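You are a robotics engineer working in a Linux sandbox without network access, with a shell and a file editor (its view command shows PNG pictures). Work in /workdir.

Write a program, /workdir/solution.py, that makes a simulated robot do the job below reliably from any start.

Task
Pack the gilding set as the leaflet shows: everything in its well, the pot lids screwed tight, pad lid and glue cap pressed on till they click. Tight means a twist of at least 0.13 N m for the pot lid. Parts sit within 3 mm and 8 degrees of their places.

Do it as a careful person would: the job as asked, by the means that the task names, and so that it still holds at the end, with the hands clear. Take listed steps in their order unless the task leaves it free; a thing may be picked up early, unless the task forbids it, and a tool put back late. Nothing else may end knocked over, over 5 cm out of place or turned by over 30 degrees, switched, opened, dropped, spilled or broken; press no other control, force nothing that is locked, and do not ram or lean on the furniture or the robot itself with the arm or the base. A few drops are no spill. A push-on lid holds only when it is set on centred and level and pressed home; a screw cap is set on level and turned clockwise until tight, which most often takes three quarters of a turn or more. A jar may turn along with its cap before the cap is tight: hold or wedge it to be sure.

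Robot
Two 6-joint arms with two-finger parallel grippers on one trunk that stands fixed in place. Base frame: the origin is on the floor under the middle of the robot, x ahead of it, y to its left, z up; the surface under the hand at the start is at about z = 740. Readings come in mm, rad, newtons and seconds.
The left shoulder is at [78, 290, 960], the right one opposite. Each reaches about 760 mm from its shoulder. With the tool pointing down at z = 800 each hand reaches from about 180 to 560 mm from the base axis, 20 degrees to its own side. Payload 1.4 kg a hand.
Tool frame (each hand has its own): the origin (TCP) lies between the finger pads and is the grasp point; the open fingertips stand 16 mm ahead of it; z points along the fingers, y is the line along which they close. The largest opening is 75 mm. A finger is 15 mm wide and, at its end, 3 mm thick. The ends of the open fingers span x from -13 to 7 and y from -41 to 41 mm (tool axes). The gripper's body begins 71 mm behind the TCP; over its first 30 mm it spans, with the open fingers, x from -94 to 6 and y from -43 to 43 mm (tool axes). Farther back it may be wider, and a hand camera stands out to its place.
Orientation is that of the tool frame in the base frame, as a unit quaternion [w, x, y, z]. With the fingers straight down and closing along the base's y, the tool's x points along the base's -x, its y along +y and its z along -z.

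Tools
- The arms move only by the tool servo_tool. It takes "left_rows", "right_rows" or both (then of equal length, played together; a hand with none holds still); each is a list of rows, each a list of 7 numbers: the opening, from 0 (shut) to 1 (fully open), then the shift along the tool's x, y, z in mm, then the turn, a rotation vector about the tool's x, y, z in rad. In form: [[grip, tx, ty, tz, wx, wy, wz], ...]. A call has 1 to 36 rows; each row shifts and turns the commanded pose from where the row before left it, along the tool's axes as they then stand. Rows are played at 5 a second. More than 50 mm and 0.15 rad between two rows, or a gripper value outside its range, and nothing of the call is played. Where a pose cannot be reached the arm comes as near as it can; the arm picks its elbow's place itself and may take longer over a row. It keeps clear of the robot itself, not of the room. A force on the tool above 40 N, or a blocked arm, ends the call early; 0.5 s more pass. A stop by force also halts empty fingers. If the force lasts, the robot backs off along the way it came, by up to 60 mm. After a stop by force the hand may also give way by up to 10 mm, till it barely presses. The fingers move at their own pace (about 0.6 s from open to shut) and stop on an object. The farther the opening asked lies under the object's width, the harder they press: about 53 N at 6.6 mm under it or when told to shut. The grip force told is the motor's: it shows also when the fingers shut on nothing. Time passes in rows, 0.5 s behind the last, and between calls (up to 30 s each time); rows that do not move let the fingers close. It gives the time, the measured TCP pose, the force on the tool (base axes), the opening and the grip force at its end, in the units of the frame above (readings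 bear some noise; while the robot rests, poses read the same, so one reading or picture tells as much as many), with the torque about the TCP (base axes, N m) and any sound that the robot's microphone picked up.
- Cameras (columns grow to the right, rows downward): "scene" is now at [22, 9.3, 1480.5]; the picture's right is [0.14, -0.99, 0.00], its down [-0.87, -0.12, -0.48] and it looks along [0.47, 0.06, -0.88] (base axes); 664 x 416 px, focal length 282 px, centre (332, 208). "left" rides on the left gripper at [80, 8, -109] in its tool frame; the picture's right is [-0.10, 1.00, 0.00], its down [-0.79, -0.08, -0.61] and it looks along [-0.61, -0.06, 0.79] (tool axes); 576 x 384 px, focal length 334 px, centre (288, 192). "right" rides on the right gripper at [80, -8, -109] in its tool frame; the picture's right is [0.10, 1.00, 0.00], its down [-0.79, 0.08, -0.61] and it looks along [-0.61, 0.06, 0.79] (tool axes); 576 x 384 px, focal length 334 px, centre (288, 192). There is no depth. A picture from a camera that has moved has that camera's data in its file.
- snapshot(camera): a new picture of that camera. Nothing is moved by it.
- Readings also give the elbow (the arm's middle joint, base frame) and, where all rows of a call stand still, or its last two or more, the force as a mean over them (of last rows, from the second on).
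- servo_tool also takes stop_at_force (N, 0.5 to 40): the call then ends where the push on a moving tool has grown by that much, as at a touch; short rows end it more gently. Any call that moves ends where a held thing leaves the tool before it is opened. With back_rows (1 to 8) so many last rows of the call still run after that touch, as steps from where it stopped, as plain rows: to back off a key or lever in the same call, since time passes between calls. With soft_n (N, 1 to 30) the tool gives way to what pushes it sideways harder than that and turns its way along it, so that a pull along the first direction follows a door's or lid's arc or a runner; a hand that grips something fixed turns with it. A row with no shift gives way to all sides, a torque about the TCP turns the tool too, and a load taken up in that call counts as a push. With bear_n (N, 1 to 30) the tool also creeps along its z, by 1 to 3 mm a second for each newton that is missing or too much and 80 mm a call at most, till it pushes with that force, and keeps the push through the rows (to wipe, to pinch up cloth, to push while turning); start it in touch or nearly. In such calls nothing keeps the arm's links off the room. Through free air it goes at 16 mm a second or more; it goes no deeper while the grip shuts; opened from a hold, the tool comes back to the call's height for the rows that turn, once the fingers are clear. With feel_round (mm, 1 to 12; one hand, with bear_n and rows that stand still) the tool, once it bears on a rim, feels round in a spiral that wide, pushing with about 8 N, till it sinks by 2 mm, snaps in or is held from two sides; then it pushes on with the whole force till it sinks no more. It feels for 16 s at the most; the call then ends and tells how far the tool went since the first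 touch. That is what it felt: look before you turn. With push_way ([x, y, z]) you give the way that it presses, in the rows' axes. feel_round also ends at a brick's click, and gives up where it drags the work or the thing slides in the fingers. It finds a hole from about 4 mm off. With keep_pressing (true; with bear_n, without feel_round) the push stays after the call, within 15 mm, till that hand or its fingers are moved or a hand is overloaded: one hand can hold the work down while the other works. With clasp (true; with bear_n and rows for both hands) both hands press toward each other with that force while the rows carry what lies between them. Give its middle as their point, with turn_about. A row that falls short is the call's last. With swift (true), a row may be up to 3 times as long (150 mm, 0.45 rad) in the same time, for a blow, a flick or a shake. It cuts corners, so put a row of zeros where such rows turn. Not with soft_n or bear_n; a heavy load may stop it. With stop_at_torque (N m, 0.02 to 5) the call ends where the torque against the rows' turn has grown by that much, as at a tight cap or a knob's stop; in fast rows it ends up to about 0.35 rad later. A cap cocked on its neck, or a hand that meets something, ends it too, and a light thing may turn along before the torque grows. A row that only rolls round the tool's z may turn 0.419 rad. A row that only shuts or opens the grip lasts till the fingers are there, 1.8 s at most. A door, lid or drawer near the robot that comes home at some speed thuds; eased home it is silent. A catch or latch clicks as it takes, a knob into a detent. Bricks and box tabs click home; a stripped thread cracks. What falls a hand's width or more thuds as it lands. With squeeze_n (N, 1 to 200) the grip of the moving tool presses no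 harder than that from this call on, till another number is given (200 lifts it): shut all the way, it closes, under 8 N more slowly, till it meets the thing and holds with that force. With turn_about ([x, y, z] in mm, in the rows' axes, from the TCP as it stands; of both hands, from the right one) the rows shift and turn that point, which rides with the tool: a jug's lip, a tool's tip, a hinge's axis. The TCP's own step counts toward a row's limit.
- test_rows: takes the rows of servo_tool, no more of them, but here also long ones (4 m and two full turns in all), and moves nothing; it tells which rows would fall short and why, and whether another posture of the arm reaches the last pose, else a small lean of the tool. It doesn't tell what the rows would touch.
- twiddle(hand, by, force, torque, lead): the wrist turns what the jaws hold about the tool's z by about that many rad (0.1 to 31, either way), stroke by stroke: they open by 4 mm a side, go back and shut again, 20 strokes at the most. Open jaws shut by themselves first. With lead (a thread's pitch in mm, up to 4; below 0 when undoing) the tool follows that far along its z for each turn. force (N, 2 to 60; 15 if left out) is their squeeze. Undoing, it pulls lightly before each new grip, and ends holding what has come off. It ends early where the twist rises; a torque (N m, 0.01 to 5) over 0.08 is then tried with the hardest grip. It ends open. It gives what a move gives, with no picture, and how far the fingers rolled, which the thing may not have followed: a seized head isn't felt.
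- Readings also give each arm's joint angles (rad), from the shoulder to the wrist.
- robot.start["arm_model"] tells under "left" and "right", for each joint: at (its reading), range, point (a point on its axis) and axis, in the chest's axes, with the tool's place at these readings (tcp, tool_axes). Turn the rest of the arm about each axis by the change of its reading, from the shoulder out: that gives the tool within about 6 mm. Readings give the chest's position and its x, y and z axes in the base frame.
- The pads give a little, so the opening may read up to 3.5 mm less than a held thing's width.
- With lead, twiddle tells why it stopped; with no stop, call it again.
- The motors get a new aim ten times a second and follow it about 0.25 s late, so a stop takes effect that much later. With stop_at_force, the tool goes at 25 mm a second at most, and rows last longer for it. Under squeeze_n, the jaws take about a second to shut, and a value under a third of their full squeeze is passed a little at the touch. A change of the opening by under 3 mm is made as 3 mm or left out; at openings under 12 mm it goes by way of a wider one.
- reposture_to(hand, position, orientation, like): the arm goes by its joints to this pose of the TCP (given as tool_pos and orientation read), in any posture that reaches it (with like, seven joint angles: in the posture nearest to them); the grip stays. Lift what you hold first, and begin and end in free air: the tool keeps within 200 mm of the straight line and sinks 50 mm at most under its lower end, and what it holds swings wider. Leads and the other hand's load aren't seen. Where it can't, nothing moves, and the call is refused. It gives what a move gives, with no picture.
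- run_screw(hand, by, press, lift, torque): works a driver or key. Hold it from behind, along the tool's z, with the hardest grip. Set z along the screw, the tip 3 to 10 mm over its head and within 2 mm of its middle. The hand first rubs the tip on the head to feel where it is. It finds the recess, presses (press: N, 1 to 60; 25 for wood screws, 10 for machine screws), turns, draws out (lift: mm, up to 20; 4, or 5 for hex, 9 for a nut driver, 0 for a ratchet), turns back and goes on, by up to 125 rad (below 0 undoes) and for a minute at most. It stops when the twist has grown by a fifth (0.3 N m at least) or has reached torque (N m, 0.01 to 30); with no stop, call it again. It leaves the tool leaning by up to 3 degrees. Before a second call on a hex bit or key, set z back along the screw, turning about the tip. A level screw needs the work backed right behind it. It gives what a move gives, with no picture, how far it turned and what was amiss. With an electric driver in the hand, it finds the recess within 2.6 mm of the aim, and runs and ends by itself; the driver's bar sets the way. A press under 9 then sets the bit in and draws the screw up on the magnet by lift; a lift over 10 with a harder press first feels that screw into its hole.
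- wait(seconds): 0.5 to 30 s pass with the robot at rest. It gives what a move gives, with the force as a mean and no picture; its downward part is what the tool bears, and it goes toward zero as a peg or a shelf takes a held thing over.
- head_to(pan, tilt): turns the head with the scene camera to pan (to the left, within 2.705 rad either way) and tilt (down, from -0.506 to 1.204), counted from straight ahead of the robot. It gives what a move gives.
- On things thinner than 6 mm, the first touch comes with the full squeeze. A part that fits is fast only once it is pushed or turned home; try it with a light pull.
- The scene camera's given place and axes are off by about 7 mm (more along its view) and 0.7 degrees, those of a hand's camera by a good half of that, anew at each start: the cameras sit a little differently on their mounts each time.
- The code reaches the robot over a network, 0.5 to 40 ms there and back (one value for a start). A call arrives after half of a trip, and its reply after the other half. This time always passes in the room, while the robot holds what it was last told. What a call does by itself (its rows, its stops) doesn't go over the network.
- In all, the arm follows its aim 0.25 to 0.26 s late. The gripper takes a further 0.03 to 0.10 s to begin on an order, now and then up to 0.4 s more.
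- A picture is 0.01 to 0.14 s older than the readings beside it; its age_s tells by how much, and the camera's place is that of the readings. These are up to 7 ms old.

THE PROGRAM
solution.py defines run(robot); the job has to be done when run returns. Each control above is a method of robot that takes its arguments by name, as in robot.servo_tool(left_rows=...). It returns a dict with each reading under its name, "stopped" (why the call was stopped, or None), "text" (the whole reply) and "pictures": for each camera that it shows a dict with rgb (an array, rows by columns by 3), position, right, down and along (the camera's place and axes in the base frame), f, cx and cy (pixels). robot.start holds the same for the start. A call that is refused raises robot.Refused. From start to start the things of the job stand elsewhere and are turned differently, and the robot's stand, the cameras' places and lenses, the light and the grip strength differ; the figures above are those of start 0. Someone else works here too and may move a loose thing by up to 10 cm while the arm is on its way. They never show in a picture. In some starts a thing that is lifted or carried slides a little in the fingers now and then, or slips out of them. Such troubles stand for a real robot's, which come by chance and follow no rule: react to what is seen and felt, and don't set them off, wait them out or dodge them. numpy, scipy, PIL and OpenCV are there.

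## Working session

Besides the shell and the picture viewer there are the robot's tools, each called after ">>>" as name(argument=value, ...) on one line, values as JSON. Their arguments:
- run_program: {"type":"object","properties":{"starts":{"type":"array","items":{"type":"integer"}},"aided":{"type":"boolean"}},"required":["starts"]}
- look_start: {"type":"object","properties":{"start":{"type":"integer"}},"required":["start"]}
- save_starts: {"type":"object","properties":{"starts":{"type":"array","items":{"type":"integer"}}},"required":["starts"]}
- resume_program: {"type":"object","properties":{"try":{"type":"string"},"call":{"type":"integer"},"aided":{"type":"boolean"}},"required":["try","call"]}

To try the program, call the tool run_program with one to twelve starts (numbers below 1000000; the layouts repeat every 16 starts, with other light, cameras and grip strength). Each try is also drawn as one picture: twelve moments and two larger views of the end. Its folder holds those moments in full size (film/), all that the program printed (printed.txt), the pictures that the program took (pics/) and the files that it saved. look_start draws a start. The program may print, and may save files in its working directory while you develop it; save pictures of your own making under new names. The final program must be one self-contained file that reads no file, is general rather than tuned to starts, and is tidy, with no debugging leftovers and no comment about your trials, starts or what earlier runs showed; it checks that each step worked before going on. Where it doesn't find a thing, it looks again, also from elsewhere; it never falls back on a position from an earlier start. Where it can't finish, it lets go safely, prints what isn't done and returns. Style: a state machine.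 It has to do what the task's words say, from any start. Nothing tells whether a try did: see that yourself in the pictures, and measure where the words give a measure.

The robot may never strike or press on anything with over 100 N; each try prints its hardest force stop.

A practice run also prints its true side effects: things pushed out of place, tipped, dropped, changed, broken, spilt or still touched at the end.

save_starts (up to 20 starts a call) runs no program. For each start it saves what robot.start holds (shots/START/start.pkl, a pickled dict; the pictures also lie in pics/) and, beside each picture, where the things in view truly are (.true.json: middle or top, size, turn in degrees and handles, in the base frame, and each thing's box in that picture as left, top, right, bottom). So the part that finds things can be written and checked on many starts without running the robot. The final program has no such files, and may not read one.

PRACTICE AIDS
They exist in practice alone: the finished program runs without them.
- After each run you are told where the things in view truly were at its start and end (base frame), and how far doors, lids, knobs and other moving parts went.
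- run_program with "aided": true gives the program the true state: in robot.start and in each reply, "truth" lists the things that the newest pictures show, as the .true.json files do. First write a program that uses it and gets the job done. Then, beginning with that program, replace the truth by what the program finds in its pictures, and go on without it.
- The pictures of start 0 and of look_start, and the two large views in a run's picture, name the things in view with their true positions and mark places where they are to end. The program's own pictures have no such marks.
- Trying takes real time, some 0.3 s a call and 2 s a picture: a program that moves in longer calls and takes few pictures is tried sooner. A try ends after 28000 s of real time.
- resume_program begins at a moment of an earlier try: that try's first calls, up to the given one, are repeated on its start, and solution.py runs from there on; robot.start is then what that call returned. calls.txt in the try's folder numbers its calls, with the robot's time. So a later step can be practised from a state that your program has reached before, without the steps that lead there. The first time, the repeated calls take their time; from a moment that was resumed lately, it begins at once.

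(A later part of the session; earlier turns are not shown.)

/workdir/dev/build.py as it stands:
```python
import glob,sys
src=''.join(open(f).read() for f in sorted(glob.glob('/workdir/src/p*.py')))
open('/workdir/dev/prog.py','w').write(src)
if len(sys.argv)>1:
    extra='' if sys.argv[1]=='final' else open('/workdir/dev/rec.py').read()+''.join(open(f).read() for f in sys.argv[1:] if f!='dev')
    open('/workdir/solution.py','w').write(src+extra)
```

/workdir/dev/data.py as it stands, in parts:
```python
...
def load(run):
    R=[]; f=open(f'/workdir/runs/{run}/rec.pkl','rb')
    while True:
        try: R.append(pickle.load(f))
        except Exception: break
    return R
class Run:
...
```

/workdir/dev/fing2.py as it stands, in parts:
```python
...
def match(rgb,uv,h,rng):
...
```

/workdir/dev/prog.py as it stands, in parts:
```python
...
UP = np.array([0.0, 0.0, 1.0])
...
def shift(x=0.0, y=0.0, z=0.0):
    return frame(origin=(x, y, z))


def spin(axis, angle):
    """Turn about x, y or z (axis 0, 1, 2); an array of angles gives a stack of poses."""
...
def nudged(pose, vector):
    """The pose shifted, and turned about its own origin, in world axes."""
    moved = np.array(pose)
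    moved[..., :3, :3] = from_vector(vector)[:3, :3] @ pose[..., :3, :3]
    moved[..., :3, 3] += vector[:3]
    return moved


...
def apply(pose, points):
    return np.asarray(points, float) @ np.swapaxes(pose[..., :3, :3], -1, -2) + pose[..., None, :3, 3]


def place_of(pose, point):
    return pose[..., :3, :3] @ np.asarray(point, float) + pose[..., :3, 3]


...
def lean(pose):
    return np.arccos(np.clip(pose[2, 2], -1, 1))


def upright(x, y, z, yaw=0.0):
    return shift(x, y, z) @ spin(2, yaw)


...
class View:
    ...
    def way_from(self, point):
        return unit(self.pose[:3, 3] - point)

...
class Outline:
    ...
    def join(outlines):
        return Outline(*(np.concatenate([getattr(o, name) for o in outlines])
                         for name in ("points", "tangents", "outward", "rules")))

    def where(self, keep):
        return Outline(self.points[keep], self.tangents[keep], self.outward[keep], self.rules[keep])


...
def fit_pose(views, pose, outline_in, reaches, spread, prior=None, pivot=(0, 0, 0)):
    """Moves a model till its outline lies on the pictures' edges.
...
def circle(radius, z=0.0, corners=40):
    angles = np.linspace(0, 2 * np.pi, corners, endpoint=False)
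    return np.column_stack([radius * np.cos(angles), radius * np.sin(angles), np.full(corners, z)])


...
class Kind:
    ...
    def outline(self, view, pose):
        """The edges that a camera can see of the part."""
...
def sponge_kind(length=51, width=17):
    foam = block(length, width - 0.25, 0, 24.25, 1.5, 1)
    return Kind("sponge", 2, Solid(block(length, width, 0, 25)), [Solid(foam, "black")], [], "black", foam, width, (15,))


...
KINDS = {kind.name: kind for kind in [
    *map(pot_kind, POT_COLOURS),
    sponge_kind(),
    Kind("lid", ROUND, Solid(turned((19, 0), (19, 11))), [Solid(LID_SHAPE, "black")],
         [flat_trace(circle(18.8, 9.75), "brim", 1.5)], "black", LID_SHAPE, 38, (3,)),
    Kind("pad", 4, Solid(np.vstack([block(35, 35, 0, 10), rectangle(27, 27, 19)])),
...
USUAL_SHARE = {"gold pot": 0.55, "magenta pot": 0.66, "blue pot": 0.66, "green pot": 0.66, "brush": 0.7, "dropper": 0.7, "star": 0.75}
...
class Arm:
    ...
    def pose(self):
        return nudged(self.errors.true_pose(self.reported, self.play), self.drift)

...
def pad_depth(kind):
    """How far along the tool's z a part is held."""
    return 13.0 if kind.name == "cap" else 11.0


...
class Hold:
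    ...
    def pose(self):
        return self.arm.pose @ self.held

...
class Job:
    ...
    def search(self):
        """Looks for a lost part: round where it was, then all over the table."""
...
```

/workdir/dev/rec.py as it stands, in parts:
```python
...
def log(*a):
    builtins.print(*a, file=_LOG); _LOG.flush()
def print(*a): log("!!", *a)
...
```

```bash
cd /workdir/runs; grep -n "" 029_start75/log.txt | sed -n '/\[899\|v899/,$p' | cut -c1-210 | cut -d: -f2- | grep -v "push \[" | head -90; grep -n -B12 -A6 "left the tool" 029_start71/log.txt | cut -c1-200 | head -40
```

```text
   keep dropper v899 drift [ 0.8  0.7 -1.8  0.1  0.5  0.1] True r0.72 est-true [ 1.   1.  -0.2] tilt 0/0 yaw 18/-77
   keep dropper v902 drift [-0.4  1.6 -3.9 -0.1  0.9  0.1] True r0.69 est-true [ 0.4  2.3 -0.4] tilt 1/0 yaw 18/-77
   gripped 23.0 off plan [ 1.7  0.  -0.7 -0.  -0.1  0.2]
   watch dropper v905 drift [ 0.4  0.9 -2.8 -0.2  0.6  0.2] s0.91 n76 moved [-1.1  0.1 -0.6 -0.  -0.1 -0. ] est-true [1.6 1.5 1.5] tilt 1/1 yaw 18/-77
INSERT [905] t1502 real2086 dropper into its well
   watch dropper v908 drift [ 0.7  1.  -0.4  0.2  0.2  0. ] s0.92 n77 moved [-0.1  0.1 -0.   0.1  0.1  0. ] est-true [-0.2 -0.8  3.3] tilt 1/1 yaw -150/115
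   watch dropper v910 drift [0.5 0.8 0.  0.2 0.1 0. ] s0.96 n82 moved [ 0.1 -0.   0.1  0.   0.1 -0. ] est-true [-0.2 -1.3  3.2] tilt 8/8 yaw -150/116
   watch dropper v912 drift [ 0.4  0.5 -0.5  0.3  0.1 -0. ] s0.93 n78 moved [-0.1 -0.  -0.   0.  -0.1 -0. ] est-true [-0.3 -1.6  2.8] tilt 9/9 yaw -151/115
   watch dropper v926 drift [ 0.5 -0.  -0.4  0.3  0.1 -0.1] s0.89 n73 moved [-0.1  0.   0.   0.  -0.6 -0. ] est-true [ 0.5 -0.7  3.1] tilt 0/0 yaw -150/115
   watch dropper v927 drift [ 0.5  0.  -0.3  0.3  0.2 -0.1] s0.90 n74 moved [-0.  0.  0.  0.  0.  0.] est-true [ 0.5 -0.7  3.3] tilt 0/0 yaw -150/115
   watch dropper v929 drift [ 0.6  0.4 -0.2  0.2  0.2 -0.1] s0.90 n74 moved [-0. -0. -0.  0. -0. -0.] est-true [ 0.8 -1.2  3.7] tilt 8/8 yaw -150/115
   watch dropper v931 drift [ 0.6  0.1 -0.2  0.3  0.1 -0.1] s0.90 n74 moved [-0.  0.  0.  0. -0.  0.] est-true [ 0.4 -1.3  3.7] tilt 9/9 yaw -150/115
   watch dropper v939 drift [ 0.4 -0.  -0.1  0.3  0.1 -0. ] s0.90 n72 moved [-0.  -0.   0.1 -0.  -0.3 -0. ] est-true [-0.4 -0.5  3.8] tilt 1/1 yaw -150/115
   watch dropper v940 drift [ 0.4 -0.  -0.2  0.3  0.2 -0. ] s0.94 n75 moved [-0. -0.  0. -0.  0. -0.] est-true [-0.3 -0.6  3.9] tilt 1/1 yaw -150/115
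   watch dropper v942 drift [ 0.5  0.  -0.1  0.3  0.1 -0.1] s0.95 n76 moved [ 0. -0.  0. -0. -0. -0.] est-true [ 0.6 -1.4  3.4] tilt 9/9 yaw -150/114
   watch dropper v944 drift [-0.1  0.4 -0.   0.3  0.2 -0.1] s0.92 n74 moved [-0. -0.  0. -0.  0. -0.] est-true [ 0.6 -0.5  2.8] tilt 9/9 yaw -150/115
   watch dropper v953 drift [-0.  -0.3 -0.5  0.3  0.1 -0.1] s0.92 n75 moved [-0.1  0.   0.   0.  -0.3 -0. ] est-true [-0.6 -0.3  3.5] tilt 1/1 yaw -150/116
!! INSERT: the dropper does not go in
RECOVER [953] t1587 real2281 dropper into its well
   watch dropper v958 drift [-0.4 -0.7 -2.   0.   0.6 -0.1] s0.93 n76 moved [ 0.  0.  0. -0. -0. -0.] est-true [0.9 1.4 1.3] tilt 2/2 yaw 18/-76
   watch dropper v960 drift [-0.7  0.4 -3.7 -0.   0.9 -0.1] s0.96 n79 moved [-0.   0.  -0.   0.  -0.1 -0. ] est-true [ 0.8  2.2 -0.9] tilt 1/1 yaw 17/-77
CHOOSE [966] t1607 real2306 dropper into its well
INSPECT [966] t1607 real2306 dropper into its well
   again dropper v968 drift [-0.  -0.8 -3.1  0.2  0.7 -0.2] r1.04 moved 1 est-true [ 0.5  0.7 -0.1] tilt 0/0 yaw 1/-76
   plan left final True w 24/39 pitch -10 z 39 to [390.5  19.  756. ] margins 4.3 3.1
PICK [968] t1610 real2309 dropper into its well
   keep dropper v970 drift [-0.3 -0.6 -2.8 -0.   0.7 -0.1] True r0.73 est-true [ 0.6  0.8 -0.3] tilt 0/0 yaw -1/-76
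   keep dropper v973 drift [ 0.6  1.  -3.3  0.1  0.8  0. ] True r0.67 est-true [ 0.8  0.6 -0.5] tilt 1/0 yaw 2/-76
   gripped 23.0 off plan [ 0.  -0.  -0.1 -0.  -0.1  0.1]
   watch dropper v980 drift [ 0.2  1.4 -4.3  0.2  0.9  0.1] s0.99 n84 moved [-0.2  0.  -0.  -0.4 -0.1 -0.2] est-true [ 0.9  1.1 -1.8] tilt 2/2 yaw 2/-76
INSERT [980] t1628 real2325 dropper into its well
   watch dropper v982 drift [ 0.1  1.1 -0.7  0.2  0.1  0. ] s0.98 n83 moved [ 0.  -0.   0.  -0.2  0.1 -0.1] est-true [-0.3 -0.6  1.2] tilt 1/1 yaw -15/-93
   watch dropper v984 drift [-0.   1.2 -0.3  0.3  0.2  0.1] s0.98 n84 moved [-0.  -0.  -0.  -0.1  0.1 -0. ] est-true [-0.4 -0.6  2. ] tilt 9/9 yaw -15/-93
   watch dropper v986 drift [ 0.5  0.8 -0.3  0.4 -0.1  0.1] s0.99 n84 moved [-0.  -0.  -0.  -0.1 -0.  -0. ] est-true [-0.6 -0.8  1.7] tilt 9/9 yaw -15/-93
CHECK [996] t1659 real2388 dropper into its well
   sits dropper v997 drift [ 0.7  1.4 -0.6  0.2  0.1  0.1] True [r0.69 e7.1 [-0.4 -0.2  0. ] 0] [r0.69 e7.1 [-0.7 -0.9  1.8] 3] [r0.69 e7.1 [-0.6 -0.7  1.5] 2] [r0.54 e5.1 [-0.5 -0.6  6.7] 1] est-true [0.8 
CHOOSE [997] t1659 real2388 dropper into its well
INSPECT [997] t1659 real2388 cap onto the dropper
   again cap v1000 drift [ 0.7  0.  -0.5 -0.   0.1  0. ] r1.02 moved 3 
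   plan right final False w 22/37 pitch -90 z 11 to [311.   50.3 759. ] margins 3.8 6.3
PICK [1005] t1687 real2412 cap onto the dropper
   keep cap v1008 unplaced drift [0. 0. 0. 0. 0. 0.] True r1.04 
   keep cap v1011 drift [ 0.3 -0.2  0.  -0.1  0.   0. ] True r0.90 
   gripped 21.5 off plan [-2.  -0.  -0.5  0.   0.2  0. ]
   watch cap v1016 drift [ 0.8 -0.2 -0.7 -0.1  0.1  0. ] s0.96 n25 moved [ 0.5  0.1  0.4 -0.  -0.  -0. ] 
SET_DOWN [1016] t1710 real2434 cap onto the dropper
   watch cap v1019 drift [-0.2 -0.   0.8  0.2  0.1 -0. ] s1.04 n27 moved [-0.   0.1 -0.  -0.  -0.   0.1] 
   watch cap v1021 drift [-0.4 -0.   0.6  0.1  0.   0. ] s0.98 n26 moved [ 0.   0.1  0.  -0.  -0.   0.1] 
CHOOSE [1029] t1727 real2461 cap onto the dropper
INSPECT [1029] t1727 real2461 cap onto the dropper
   again cap v1031 drift [-0.4  0.9  0.  -0.  -0.2  0. ] r1.04 moved 3 
   plan right final True w 16/31 pitch -38 z 21 to [390.5  19.  798. ] margins 4.9 7.7
PICK [1036] t1748 real2479 cap onto the dropper
   keep cap v1039 drift [ 0.8  1.5 -0.5  0.2 -0.1  0. ] True r1.02 
   keep cap v1043 drift [ 0.1  1.6 -0.   0.2 -0.   0.1] True r0.57 
   gripped 14.8 off plan [-0.9 -0.   0.5  0.1 -0.3 -0.1]
   watch cap v1049 drift [ 1.   0.3 -0.7  0.1 -0.  -0. ] s0.84 n27 moved [ 1.  -0.3  0.7 -0.   0.7 -0.1] 
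COVER [1049] t1772 real2497 cap onto the dropper
  [1050 1777.2] servo_tool {} STOP: stopped in row 21 (right hand): the held thing left the tool; the commanded pose is now the measured one | stopped in row 21 (right hand): the held thing left the tool; t
!! COVER: stopped in row 21 (right hand): the held thing left the tool; the commanded pose is now the measured one
RECOVER [1050] t1777 real2504 cap onto the dropper
CHOOSE [1054] t1782 real2508 cap onto the dropper
INSPECT [1054] t1782 real2508 cap onto the dropper
   again cap v1056 drift [ 0.4  0.8  0.3 -0.  -0.   0. ] r0.64 moved 87 
   again cap v1058 drift [-0.2  0.3 -0.2  0.1 -0.1 -0. ] r1.00 moved 8 
   plan right final False w 16/31 pitch 100 z 8 to [ 375.5 -239.3  759. ] margins 3.6 7.2
PICK [1063] t1814 real2536 cap onto the dropper
   keep cap v1066 drift [ 0.3 -0.4  0.2  0.  -0.  -0.2] True r1.04 
   keep cap v1069 drift [-0.   0.9 -0.   0.   0.  -0.1] True r0.92 
   gripped 15.0 off plan [-1.   0.  -2.5 -0.2  0.2  0. ]
   watch cap v1075 drift [-0.   0.3 -0.2 -0.1  0.  -0.2] s1.00 n25 moved [ 0.3  0.1  0.2 -0.  -0.5 -0. ] 
SET_DOWN [1075] t1837 real2556 cap onto the dropper
   watch cap v1078 drift [ 0.4  0.1 -0.5  0.1  0.1  0.1] s1.00 n25 moved [ 0.  -0.  -0.  -0.  -0.1 -0. ] 
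   watch cap v1080 drift [ 0.8 -0.2  0.5  0.2 -0.1  0. ] s1.00 n25 moved [ 0.  -0.   0.  -0.  -0.1 -0. ] 
CHOOSE [1086] t1851 real2575 cap onto the dropper
INSPECT [1086] t1851 real2575 cap onto the dropper
   again cap v1089 drift [ 0.5  0.7  0.3  0.1 -0.1  0.1] r1.02 moved 2 
   plan left final True w 16/31 pitch -38 z 21 to [390.5  19.  798. ] margins 8.6 5.2
PICK [1094] t1872 real2594 cap onto the dropper
   keep cap v1097 drift [ 0.2  0.3 -0.2  0.1  0.1  0. ] True r1.00 
   keep cap v1100 drift [ 0.1  0.3 -1.   0.1  0.1  0. ] True r0.99 
   gripped 15.2 off plan [-1.4  0.   0.3 -0.1 -0.1  0.2]
   watch cap v1106 drift [-0.   0.2 -1.2  0.1  0.  -0. ] s0.97 n30 moved [-0.8  0.  -0.5 -0.   0.3 -0. ] 
COVER [1106] t1896 real2621 cap onto the dropper
   watch cap v1108 drift [ 0.1  0.1 -0.1  0.1  0.2 -0. ] s0.95 n30 moved [ 0.7  0.1  0.4 -0.  -0.1 -0. ] 
   watch cap v1110 drift [-0.1 -0.1 -0.4  0.1  0.2 -0. ] s1.00 n31 moved [-0. -0. -0.  0. -0.  0.] 
   watch cap v1112 drift [-0.4 -0.6 -0.3  0.1  0.2 -0. ] s0.97 n30 moved [-0.   0.  -0.  -0.  -0.2 -0. ] 
PRESS [1118] t1914 real2657 cap onto the dropper
  [1122 1920.5] servo_tool {'squeeze_n': 25} STOP: None | heard: snap
CHECK [1126] t1927 real2688 cap onto the dropper
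```

```bash
cd /workdir/dev; cat > holds.py <<'E'
"""gather the holds of recorded runs: first held pose, views, truth"""
from data import *
import re,os,sys
NAMES={'pot lid':'lid','set sponge':'sponge','felt glue pad':'pad','glue pad lid':'pad lid','new star stamp':'star','new heart stamp':'heart','stubby dusting brush':'brush','tacky glue dropper':'dropper','dropper cap':'cap',**{f'{c} flake pot':f'{c} pot' for c in('magenta','gold','blue','green')}}
def gather(run):
    R=Run(run); tray=R.room.tray; W=tray@inv(upright(*np.round((tray[:2,3]-[32,0])/50)*50+[32,0],768,-np.pi/2))
    F={(f['tag'],f['n']):f for f in R.fits}; H=[]; st=''; cur=None
    for l in open(f'/workdir/runs/{run}/log.txt'):
        if re.match(r'[A-Z_]+ \[',l): st=l.split()[0]
        if l.startswith('   plan') and 'pitch' in l: pitch=int(re.search(r'pitch (\S+)',l)[1])
        if l.startswith('   gripped'): cur=dict(run=run,views=[],pitch=pitch); H.append(cur)
        if 'push [' in l: cur=None
        m=re.match(r'   watch (.*?) v(\d+)( unplaced)? drift \[.*?\] s(\S+) n(\d+) moved \[(.*?)\]',l)
        if m and cur is not None:
            n=int(m[2]); f=F['watch',n]; k=KINDS[f['name']]; r=R.views[n]; tool=R.placed[n]@inv(r['mount']); mid=place_of(f['pose'],k.middle)
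            if not cur['views']:
                mv=np.array([float(x) for x in m[6].split()])/[1,1,1,57.3,57.3,57.3]
                cur.update(name=f['name'],width=f['width'],held=nudged(inv(tool)@f['pose']@shift(*k.middle),-mv)@shift(*-k.middle))
            c=[t for t in R.pics[n]['truth'] or [] if NAMES.get(t['name'])==f['name'] and norm(place_of(W,t['centre'])-mid)<15]
            cur['views'].append(dict(n=n,state=st,tool=tool,placed=not m[3],true=place_of(W,c[0]['centre']) if c else None,tilt=c[0]['tilt'] if c else None))
    return [h for h in H if h['views']]
if __name__=='__main__':
    H=[h for r in sorted(glob.glob('/workdir/runs/029*')) for h in gather(os.path.basename(r))]
    pickle.dump(H,open('holds.pkl','wb')); print(len(H))
E
python build.py; ./py holds.py
cat > holdev.py <<'E'
from data import *
import sys,collections
H=pickle.load(open('holds.pkl','rb')); RS={}
def kind_of(h): k=KINDS[h['name']]; return k if k.width==h['width'] else sponge_kind(width=h['width'])
def views(h):
    if h['run'] not in RS: RS.clear(); RS[h['run']]=Run(h['run'])
    return [RS[h['run']].view(v['n']) for v in h['views']]
if __name__=='__main__':
    # free depth from the true place: bias and scatter of the distance
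    E=collections.defaultdict(list)
    for h in H:
        k=kind_of(h); V=views(h); row=[]
        for v,view in zip(h['views'],V):
            if v['true'] is None or not v['placed'] or v['state'] not in('INSERT','COVER'): continue
            g=v['tool']@h['held']; g=shift(*v['true']-place_of(g,k.middle))@g; x,y,z=v['tool'][:3,:3].T; ray=view.way_from(v['true'])
            S=np.array([1*y,2*np.cross(y,ray),4*ray]); T=np.array([.004*x,.012*y,.006*z])
            f=fit_pose([view],g,k.outline,(5,3,2,1.5),block_diag(S.T@S,T.T@T),g,k.middle); row.append((place_of(f.pose,k.middle)-v['true'])@ray)
        if row: E[h['name']].append((h['pitch'],np.mean(row),np.std(row),h['run'][-2:]))
    for k,v in E.items(): a=np.array([r[1] for r in v]); print(k,'mean %.1f sd %.1f'%(a.mean(),a.std()),' '.join('%d:%.1f'%r[:2] for r in sorted(v)))
E
time ./py holdev.py
```

```text
232
magenta pot mean 0.7 sd 1.0 -38:0.8 -20:0.3 0:-1.3 0:-0.6 0:0.1 0:0.4 20:1.2 20:1.4 20:1.5 20:1.6 30:0.4 30:2.4
gold pot mean -0.0 sd 1.4 0:-1.5 0:-1.2 0:-0.9 0:0.1 0:0.3 20:-1.2 20:1.5 20:1.8 20:2.3 30:-1.5 30:1.5 38:-1.9
blue pot mean 1.7 sd 1.0 -20:1.4 10:-0.1 10:0.6 10:1.4 30:1.0 30:1.3 30:2.1 30:3.5 38:2.1 38:2.6 38:3.3 45:0.7
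green pot mean 0.1 sd 2.8 -10:-3.3 20:-5.0 20:1.7 20:2.0 20:2.3 30:-0.7 30:1.8 38:1.8 38:2.2 38:2.7 45:-5.3 52:0.9
lid mean -0.6 sd 1.9 -20:-2.9 -20:-0.6 -20:-0.3 -20:0.8 -10:-1.4 -10:-1.2 -10:-1.0 -10:-0.9 -10:-0.4 -10:-0.4 0:-7.1 0:-5.9 0:-4.1 0:-4.0 0:-1.8 0:-0.9 0:-0.8 0:-0.7 0:-0.2 0:0.0 0:0.2 20:-1.6 20:-1.2 20:-0.6 20:-0.1 20:0.4 20:1.9 30:-2.2 30:-0.4 30:-0.2 30:-0.0 30:0.2 30:0.3 30:0.3 30:0.7 30:1.0 30:1.8 30:2.1 38:-0.7 38:-0.3 38:-0.1 38:1.8 45:-0.9 45:-0.4 45:2.7 45:3.1
pad mean 0.6 sd 1.0 -10:-0.6 0:-0.9 0:-0.6 0:-0.2 20:1.4 30:1.2 30:1.9 38:0.4 38:1.5 52:1.8
sponge mean 1.4 sd 1.0 -10:2.7 0:-0.2 0:-0.1 0:0.6 0:0.9 0:1.3 0:1.4 0:1.9 0:2.4 0:2.9 0:3.5 10:0.9 10:1.7 30:0.1 30:1.6 30:1.6 30:1.7 30:2.2 38:-0.2 45:1.9
pad lid mean 0.6 sd 0.5 -10:0.5 -10:0.6 -10:0.8 -10:0.8 0:0.3 0:0.9 0:1.2 10:-0.0 10:0.2 10:0.4 10:1.4 20:-0.0 20:0.6 20:1.6 30:-0.2 30:0.3 30:0.5 30:0.5 30:1.0 38:0.1
star mean 1.6 sd 1.7 -20:1.4 0:-0.3 0:3.0 20:-2.1 20:3.5 30:1.6 30:1.8 30:2.3 30:2.9
heart mean 1.2 sd 0.8 0:0.3 0:0.3 0:1.4 10:1.1 20:0.6 20:0.9 20:1.2 20:1.8 20:1.8 30:2.9
brush mean -0.7 sd 1.1 -38:-0.4 0:-2.0 0:-1.5 0:-1.5 0:-1.3 0:-1.2 0:-0.6 0:0.2 20:1.9
dropper mean 1.1 sd 1.1 -10:-0.3 -10:0.1 0:0.9 20:0.9 20:1.2 20:1.5 30:1.2 38:0.3 52:1.0 60:3.9
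real	0m20.265s
user	0m19.739s
sys	0m0.547s
```

```bash
cd /workdir/dev; cat > holdev2.py <<'E'
from holdev import *
def old(k,view,tool,held,leeway,twist=True,gain=1.0):
    guess=tool@held; mid=place_of(guess,k.middle); (x,y,z),ray=tool[:3,:3].T,view.way_from(mid)
    def fit(start,reaches,ways,tw):
        S,T=np.array([.3*y,*ways]),np.array([.004*x,tw*y,.006*z]); return fit_pose([view],start,k.outline,reaches,block_diag(S.T@S,T.T@T),guess,k.middle)
    best=fit(guess,(3*leeway,2,1.5),[.6*leeway*np.cross(y,ray),.07*leeway*ray],(.008 if twist else .004)*leeway); usual=USUAL_SHARE.get(k.name,.85)
    moved=norm(place_of(best.pose,k.middle)-mid)>.9*leeway
    if moved or best.share<.9*usual:
        down,grip=y*y[2]-UP,tool@shift(z=pad_depth(k))
        starts=[shift(*w)@grip@spin(1,t)@inv(grip)@guess for w in (0*x,4*down,8*down,-4*down,4*x,-4*x) for t in ((0,-.2,.2) if twist else (0,))]
        slid=max((fit(s,(8,4,2,1.5),[4*down,x,z],.15 if twist else .01) for s in starts),key=lambda f:f.count)
        if slid.count>(gain if moved else 1.4)*best.count and slid.share>.85*usual: best=slid
    return inv(tool)@best.pose
def along_down(k,view,tool,held,leeway,gain=1.25,cap=1.0):
    """frozen-depth fit; sideways displacement in the picture is put down to a slide along gravity"""
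    guess=tool@held; mid=place_of(guess,k.middle); (x,y,z),ray=tool[:3,:3].T,view.way_from(mid); down=y*y[2]-UP; e=np.cross(y,ray)
    def fit(start,reaches):
        S,T=np.array([.3*y,.6*leeway*e,.07*leeway*ray]),np.array([.004*x,.004*leeway*y,.006*z]); return fit_pose([view],start,k.outline,reaches,block_diag(S.T@S,T.T@T),start,k.middle)
    best=fit(guess,(3*leeway,2,1.5)); usual=USUAL_SHARE.get(k.name,.85)
    seen=(place_of(best.pose,k.middle)-mid)@e
    if abs(seen)>.7*leeway or best.share<.9*usual:
        slid=max((fit(shift(*s*down)@guess,(4,2,1.5)) for s in (-6,-3,3,6,9,12)),key=lambda f:f.count)
        if slid.count>(gain if abs(seen)<.7*leeway else cap)*best.count and slid.share>.85*usual: best=slid
    return inv(tool)@best.pose
VAR={'old':old,'notwist':lambda *a:old(*a,twist=False),'frozen':lambda *a:old(*a,twist=False,gain=9),'down':along_down}
if __name__=='__main__':
    names=sys.argv[1].split(','); E=collections.defaultdict(list)
    for h in H:
        put=[i for i,v in enumerate(h['views']) if v['true'] is not None and v['placed'] and v['state'] in('INSERT','COVER')]
        if not put: continue
        k=kind_of(h); V=views(h)
        for name in names:
            for when,s in((0,0),(0,4),(1,4),(1,8)):
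                held=h['held']
                for i,(v,view) in enumerate(zip(h['views'][:put[-1]+1],V)):
                    y=v['tool'][:3,1]
                    if i==when: held=inv(v['tool'])@shift(*-s*(y*y[2]-UP))@v['tool']@held
                    held=VAR[name](k,view,v['tool'],held,2.5 if i==0 else 1.)
                p=v['tool']@held; e=place_of(p,k.middle)-v['true']
                E[name,when,s].append((norm(e[:2]),e[2],abs(57.3*lean(p)-v['tilt']),h['name'],h['run'][-2:],v['n'],h['pitch']))
    for key,v in E.items():
        a=np.abs([r[:3] for r in v]); print(key,'rms',np.sqrt((a**2).mean(0)),'p95',np.percentile(a,95,0),'max',a.max(0),'bad',(a>[3,3,4]).sum(0))
        if key[2]==0: print('    ',[(r[3:],round(r[0],1),round(r[1],1),round(r[2])) for r in v if r[0]>3 or abs(r[1])>3 or r[2]>4])
E
(time ./py holdev2.py old,frozen > /tmp/h1.txt) & ./py holdev2.py notwist,down > /tmp/h2.txt; wait; cat /tmp/h1.txt /tmp/h2.txt | sed 's/np.float64//g'
```

```text
('old', 0, 0) rms [1.58 1.17 1.14] p95 [2.92 2.43 2.32] max [6.11 4.48 3.98] bad [9 2 0]
     [(('blue pot', '65', 175, 38), (3.3), (0.9), 1), (('green pot', '65', 245, -10), (3.7), (1.7), 2), (('brush', '65', 899, -38), (2.3), (-3.9), 0), (('dropper', '65', 962, 60), (4.0), (0.4), 1), (('lid', '68', 565, 20), (3.0), (-1.1), 0), (('pad', '69', 615, 52), (6.1), (-0.9), 2), (('lid', '70', 228, 45), (3.4), (-0.3), 1), (('star', '75', 796, 30), (4.4), (-1.8), 0), (('gold pot', '77', 139, 38), (2.9), (-4.5), 2), (('blue pot', '77', 177, 45), (3.1), (-2.3), 3), (('lid', '77', 239, 38), (3.7), (-0.5), 2)]
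('old', 0, 4) rms [1.91 1.97 2.74] p95 [3.45 3.86 4.03] max [ 7.7   6.27 15.83] bad [17 23 10]
('old', 1, 4) rms [1.52 1.91 2.34] p95 [2.77 4.2  3.22] max [ 5.55  5.84 15.83] bad [ 6 25  8]
('old', 1, 8) rms [1.56 2.99 1.5 ] p95 [2.8  7.64 2.95] max [5.49 9.37 8.88] bad [ 8 30  3]
('frozen', 0, 0) rms [1.61 1.19 0.97] p95 [2.99 2.38 1.96] max [6.09 4.62 4.19] bad [9 3 1]
     [(('gold pot', '64', 168, 20), (0.8), (-1.2), 4), (('green pot', '64', 272, 38), (3.8), (-3.5), 1), (('blue pot', '65', 175, 38), (3.3), (0.9), 1), (('green pot', '65', 245, -10), (3.7), (1.7), 2), (('brush', '65', 899, -38), (2.3), (-3.9), 0), (('dropper', '65', 962, 60), (4.0), (0.4), 1), (('pad', '69', 615, 52), (6.1), (-0.9), 1), (('lid', '70', 228, 45), (3.4), (-0.3), 1), (('blue pot', '71', 164, 38), (1.8), (-4.6), 1), (('star', '75', 796, 30), (4.3), (-1.8), 0), (('blue pot', '77', 177, 45), (3.3), (-1.5), 0), (('lid', '77', 239, 38), (3.7), (-0.5), 2)]
('frozen', 0, 4) rms [2.06 2.06 0.93] p95 [3.92 4.22 1.73] max [5.87 6.28 3.97] bad [24 26  0]
('frozen', 1, 4) rms [1.68 2.13 0.95] p95 [3.06 4.25 1.73] max [5.4  6.23 4.32] bad [10 35  1]
('frozen', 1, 8) rms [1.63 3.19 0.95] p95 [3.1  7.8  1.77] max [6.03 9.4  4.35] bad [10 31  1]
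('notwist', 0, 0) rms [1.61 1.18 0.97] p95 [2.99 2.38 1.96] max [6.09 4.62 4.19] bad [9 3 1]
     [(('gold pot', '64', 168, 20), (0.8), (-1.2), 4), (('green pot', '64', 272, 38), (3.8), (-3.5), 1), (('blue pot', '65', 175, 38), (3.3), (0.9), 1), (('green pot', '65', 245, -10), (3.7), (1.7), 2), (('brush', '65', 899, -38), (2.3), (-3.9), 0), (('dropper', '65', 962, 60), (4.0), (0.4), 1), (('pad', '69', 615, 52), (6.1), (-0.9), 1), (('lid', '70', 228, 45), (3.4), (-0.3), 1), (('blue pot', '71', 164, 38), (1.8), (-4.6), 1), (('star', '75', 796, 30), (4.3), (-1.8), 0), (('blue pot', '77', 177, 45), (3.3), (-1.5), 0), (('lid', '77', 239, 38), (3.7), (-0.5), 2)]
('notwist', 0, 4) rms [1.94 1.92 0.91] p95 [3.73 3.89 1.64] max [5.87 6.28 3.97] bad [19 22  0]
('notwist', 1, 4) rms [1.6  1.86 0.95] p95 [2.96 4.05 1.73] max [5.4  5.84 4.32] bad [ 9 25  1]
('notwist', 1, 8) rms [1.59 3.01 0.96] p95 [2.91 7.78 1.77] max [5.33 9.4  4.35] bad [ 9 27  1]
('down', 0, 0) rms [1.66 1.41 0.96] p95 [2.99 2.58 1.96] max [6.09 7.5  4.19] bad [9 5 1]
     [(('gold pot', '64', 168, 20), (0.8), (-1.2), 4), (('blue pot', '65', 175, 38), (3.3), (0.9), 1), (('green pot', '65', 245, -10), (3.7), (1.7), 2), (('brush', '65', 899, -38), (2.3), (-3.9), 0), (('dropper', '65', 962, 60), (4.0), (0.4), 1), (('pad lid', '66', 776, -10), (2.9), (-5.9), 0), (('pad', '69', 615, 52), (6.1), (-0.9), 1), (('pad lid', '69', 913, 10), (5.4), (-5.7), 0), (('lid', '70', 228, 45), (3.4), (-0.3), 1), (('blue pot', '71', 164, 38), (1.8), (-4.6), 1), (('sponge', '72', 650, 0), (2.4), (-7.5), 1), (('star', '75', 796, 30), (4.3), (-1.8), 0), (('blue pot', '77', 177, 45), (3.3), (-1.5), 0), (('lid', '77', 239, 38), (3.7), (-0.5), 2)]
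('down', 0, 4) rms [1.98 1.9  0.94] p95 [3.84 3.76 1.75] max [7.13 6.28 3.97] bad [18 19  0]
('down', 1, 4) rms [1.7  1.99 0.95] p95 [3.38 4.15 1.83] max [6.93 6.79 4.32] bad [12 25  1]
('down', 1, 8) rms [1.76 3.51 0.95] p95 [3.39 8.06 1.82] max [6.53 9.4  4.35] bad [14 42  1]
real	6m1.148s
user	5m57.165s
sys	0m0.394s
```

```bash
cd /workdir/dev; cat > keepev.py <<'E'
from holdev import *
def sight2(view,kind,start,prior,spread,reach,floor=0):
    px=np.clip(reach*view.focal/norm(start[:3,3]-view.pose[:3,3]),2.5,16)
    def o(view,pose): ol=kind.outline(view,pose); return ol.where(apply(pose,ol.points)[:,2]>floor)
    return fit_pose([view],start,o,(px,max(px/2,2),1.7,1.5),spread,prior,kind.middle)
def keep(view,k,pose,reach,sp):
    starts=[pose]+[shift(*o)@pose for o in circle(.6*reach,corners=4 if reach>3 else 0)]
    return max((sight2(view,k,s,pose,[*sp,.012,.012,.2],min(reach,4)) for s in starts),key=lambda f:f.share*f.count**.5).pose
SP=[(3,3,.3),(1.5,1.5,.3),(1.5,1.5,.7),(1,1,.7),(1.5,1.5,1.2),(.7,.7,.7)]
rows=[]
for h in H:
    put=[i for i,v in enumerate(h['views']) if v['true'] is not None and v['placed'] and v['state'] in('INSERT','COVER')]
    if not put: continue
    k=kind_of(h); K=KINDS[h['name']]; V=views(h); R=RS[h['run']]; i0=[i for i,f in enumerate(R.fits) if f['n']==h['views'][0]['n']][0]
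    before,k1,k2=R.fits[i0-3:i0]; assert k1['tag']==k2['tag']=='keep'
    v=h['views'][put[0]]; view=V[put[0]]; ray=view.way_from(v['true']); rt=ray@v['tool'][:3,:3]
    base=np.mean([(place_of(h['views'][i]['tool']@h['held'],k.middle)-h['views'][i]['true'])@V[i].way_from(h['views'][i]['true']) for i in put])
    fr=[]
    for i in range(min(len(V),3)):
        v=h['views'][i]; g=v['tool']@h['held']; x,y,z=v['tool'][:3,:3].T; r=v['tool'][:3,:3]@rt
        S=np.array([1*y,2*np.cross(y,r),4*r]); T=np.array([.004*x,.012*y,.006*z])
        f=fit_pose([V[i]],g,k.outline,(6,3,2,1.5),block_diag(S.T@S,T.T@T),g,k.middle); fr.append((place_of(f.pose,k.middle)-place_of(g,k.middle))@r)
    v1,v2=R.view(k1['n']),R.view(k2['n']); r2=v2.way_from(place_of(k2['pose'],K.middle)); e=[]
    for sp in SP:
        p=keep(v2,K,keep(v1,K,before['pose'],5,sp),3,sp); e.append(base+(place_of(p,K.middle)-place_of(k2['pose'],K.middle))@r2)
    rows.append((h['name'],h['pitch'],57.3*np.arcsin(r2[2]),base,base+np.median(fr),e,h['run'][-2:]))
pickle.dump(rows,open('/tmp/keep.pkl','wb'))
el=np.array([r[2] for r in rows]); A=np.array([[r[3],r[4],*r[5]] for r in rows])
for lo,hi in((0,15),(15,25),(25,35),(35,50),(50,91)):
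    m=(el>=lo)&(el<hi); print(lo,hi,m.sum(),'rms',np.sqrt((A[m]**2).mean(0)),'max',abs(A[m]).max(0))
print(np.corrcoef(A.T)[1])
for j in(0,4):
  for w in(0,.25,.4,.6):
    for c in (2,4,9):
      e=A[:,j]+w*np.clip(A[:,1]-A[:,j],-c,c); print(j,w,c,np.sqrt((e**2).mean()).round(2),np.sort(abs(e))[-4:])
E
time ./py keepev.py
```

```text
0 15 5 rms [3.47 3.37 3.04 2.38 1.78 1.87 1.71 1.97] max [5.72 5.8  5.44 3.52 3.29 3.2  3.31 3.17]
15 25 16 rms [2.14 2.2  1.98 1.99 1.48 1.77 1.15 2.03] max [3.79 4.65 3.34 3.4  3.77 3.86 2.7  3.9 ]
25 35 39 rms [1.47 1.54 1.46 1.42 1.4  1.4  1.5  1.47] max [4.4  3.51 4.4  4.34 3.   3.35 3.01 3.62]
35 50 39 rms [2.07 1.55 2.07 2.05 1.6  1.57 1.4  1.57] max [7.7  2.92 7.7  7.66 5.09 5.14 2.84 5.2 ]
50 91 83 rms [1.51 1.63 1.61 1.67 1.58 1.61 1.52 1.64] max [3.77 8.03 6.26 6.26 5.99 6.02 5.68 6.02]
[0.49 1.   0.51 0.52 0.59 0.59 0.53 0.57]
0 0 2 1.78 [3.79 4.4  5.72 7.7 ]
0 0 4 1.78 [3.79 4.4  5.72 7.7 ]
0 0 9 1.78 [3.79 4.4  5.72 7.7 ]
0 0.25 2 1.64 [4.18 4.27 5.22 7.2 ]
0 0.25 4 1.61 [4.18 4.72 4.77 6.7 ]
0 0.25 9 1.57 [3.84 4.18 4.84 5.82]
0 0.4 2 1.59 [4.04 4.57 4.92 6.9 ]
0 0.4 4 1.55 [4.04 4.12 5.37 6.1 ]
0 0.4 9 1.51 [3.89 4.04 4.69 5.48]
0 0.6 2 1.56 [4.1  4.52 4.97 6.5 ]
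0 0.6 4 1.54 [4.1  4.42 5.3  6.17]
0 0.6 9 1.49 [3.94 4.1  4.42 6.33]
4 0 2 1.54 [4.63 5.09 5.13 5.99]
4 0 4 1.54 [4.63 5.09 5.13 5.99]
4 0 9 1.54 [4.63 5.09 5.13 5.99]
4 0.25 2 1.47 [4.49 4.59 4.63 6.49]
4 0.25 4 1.45 [4.09 4.13 4.49 6.5 ]
4 0.25 9 1.45 [3.86 3.99 4.49 6.5 ]
4 0.4 2 1.46 [4.29 4.33 4.4  6.79]
4 0.4 4 1.44 [3.53 4.12 4.4  6.81]
4 0.4 9 1.44 [3.2  4.12 4.4  6.81]
4 0.6 2 1.47 [3.93 4.29 4.3  7.19]
4 0.6 4 1.48 [3.3  4.29 4.3  7.21]
4 0.6 9 1.48 [3.55 4.29 4.3  7.21]
real	1m38.184s
user	1m34.500s
sys	0m1.278s
```

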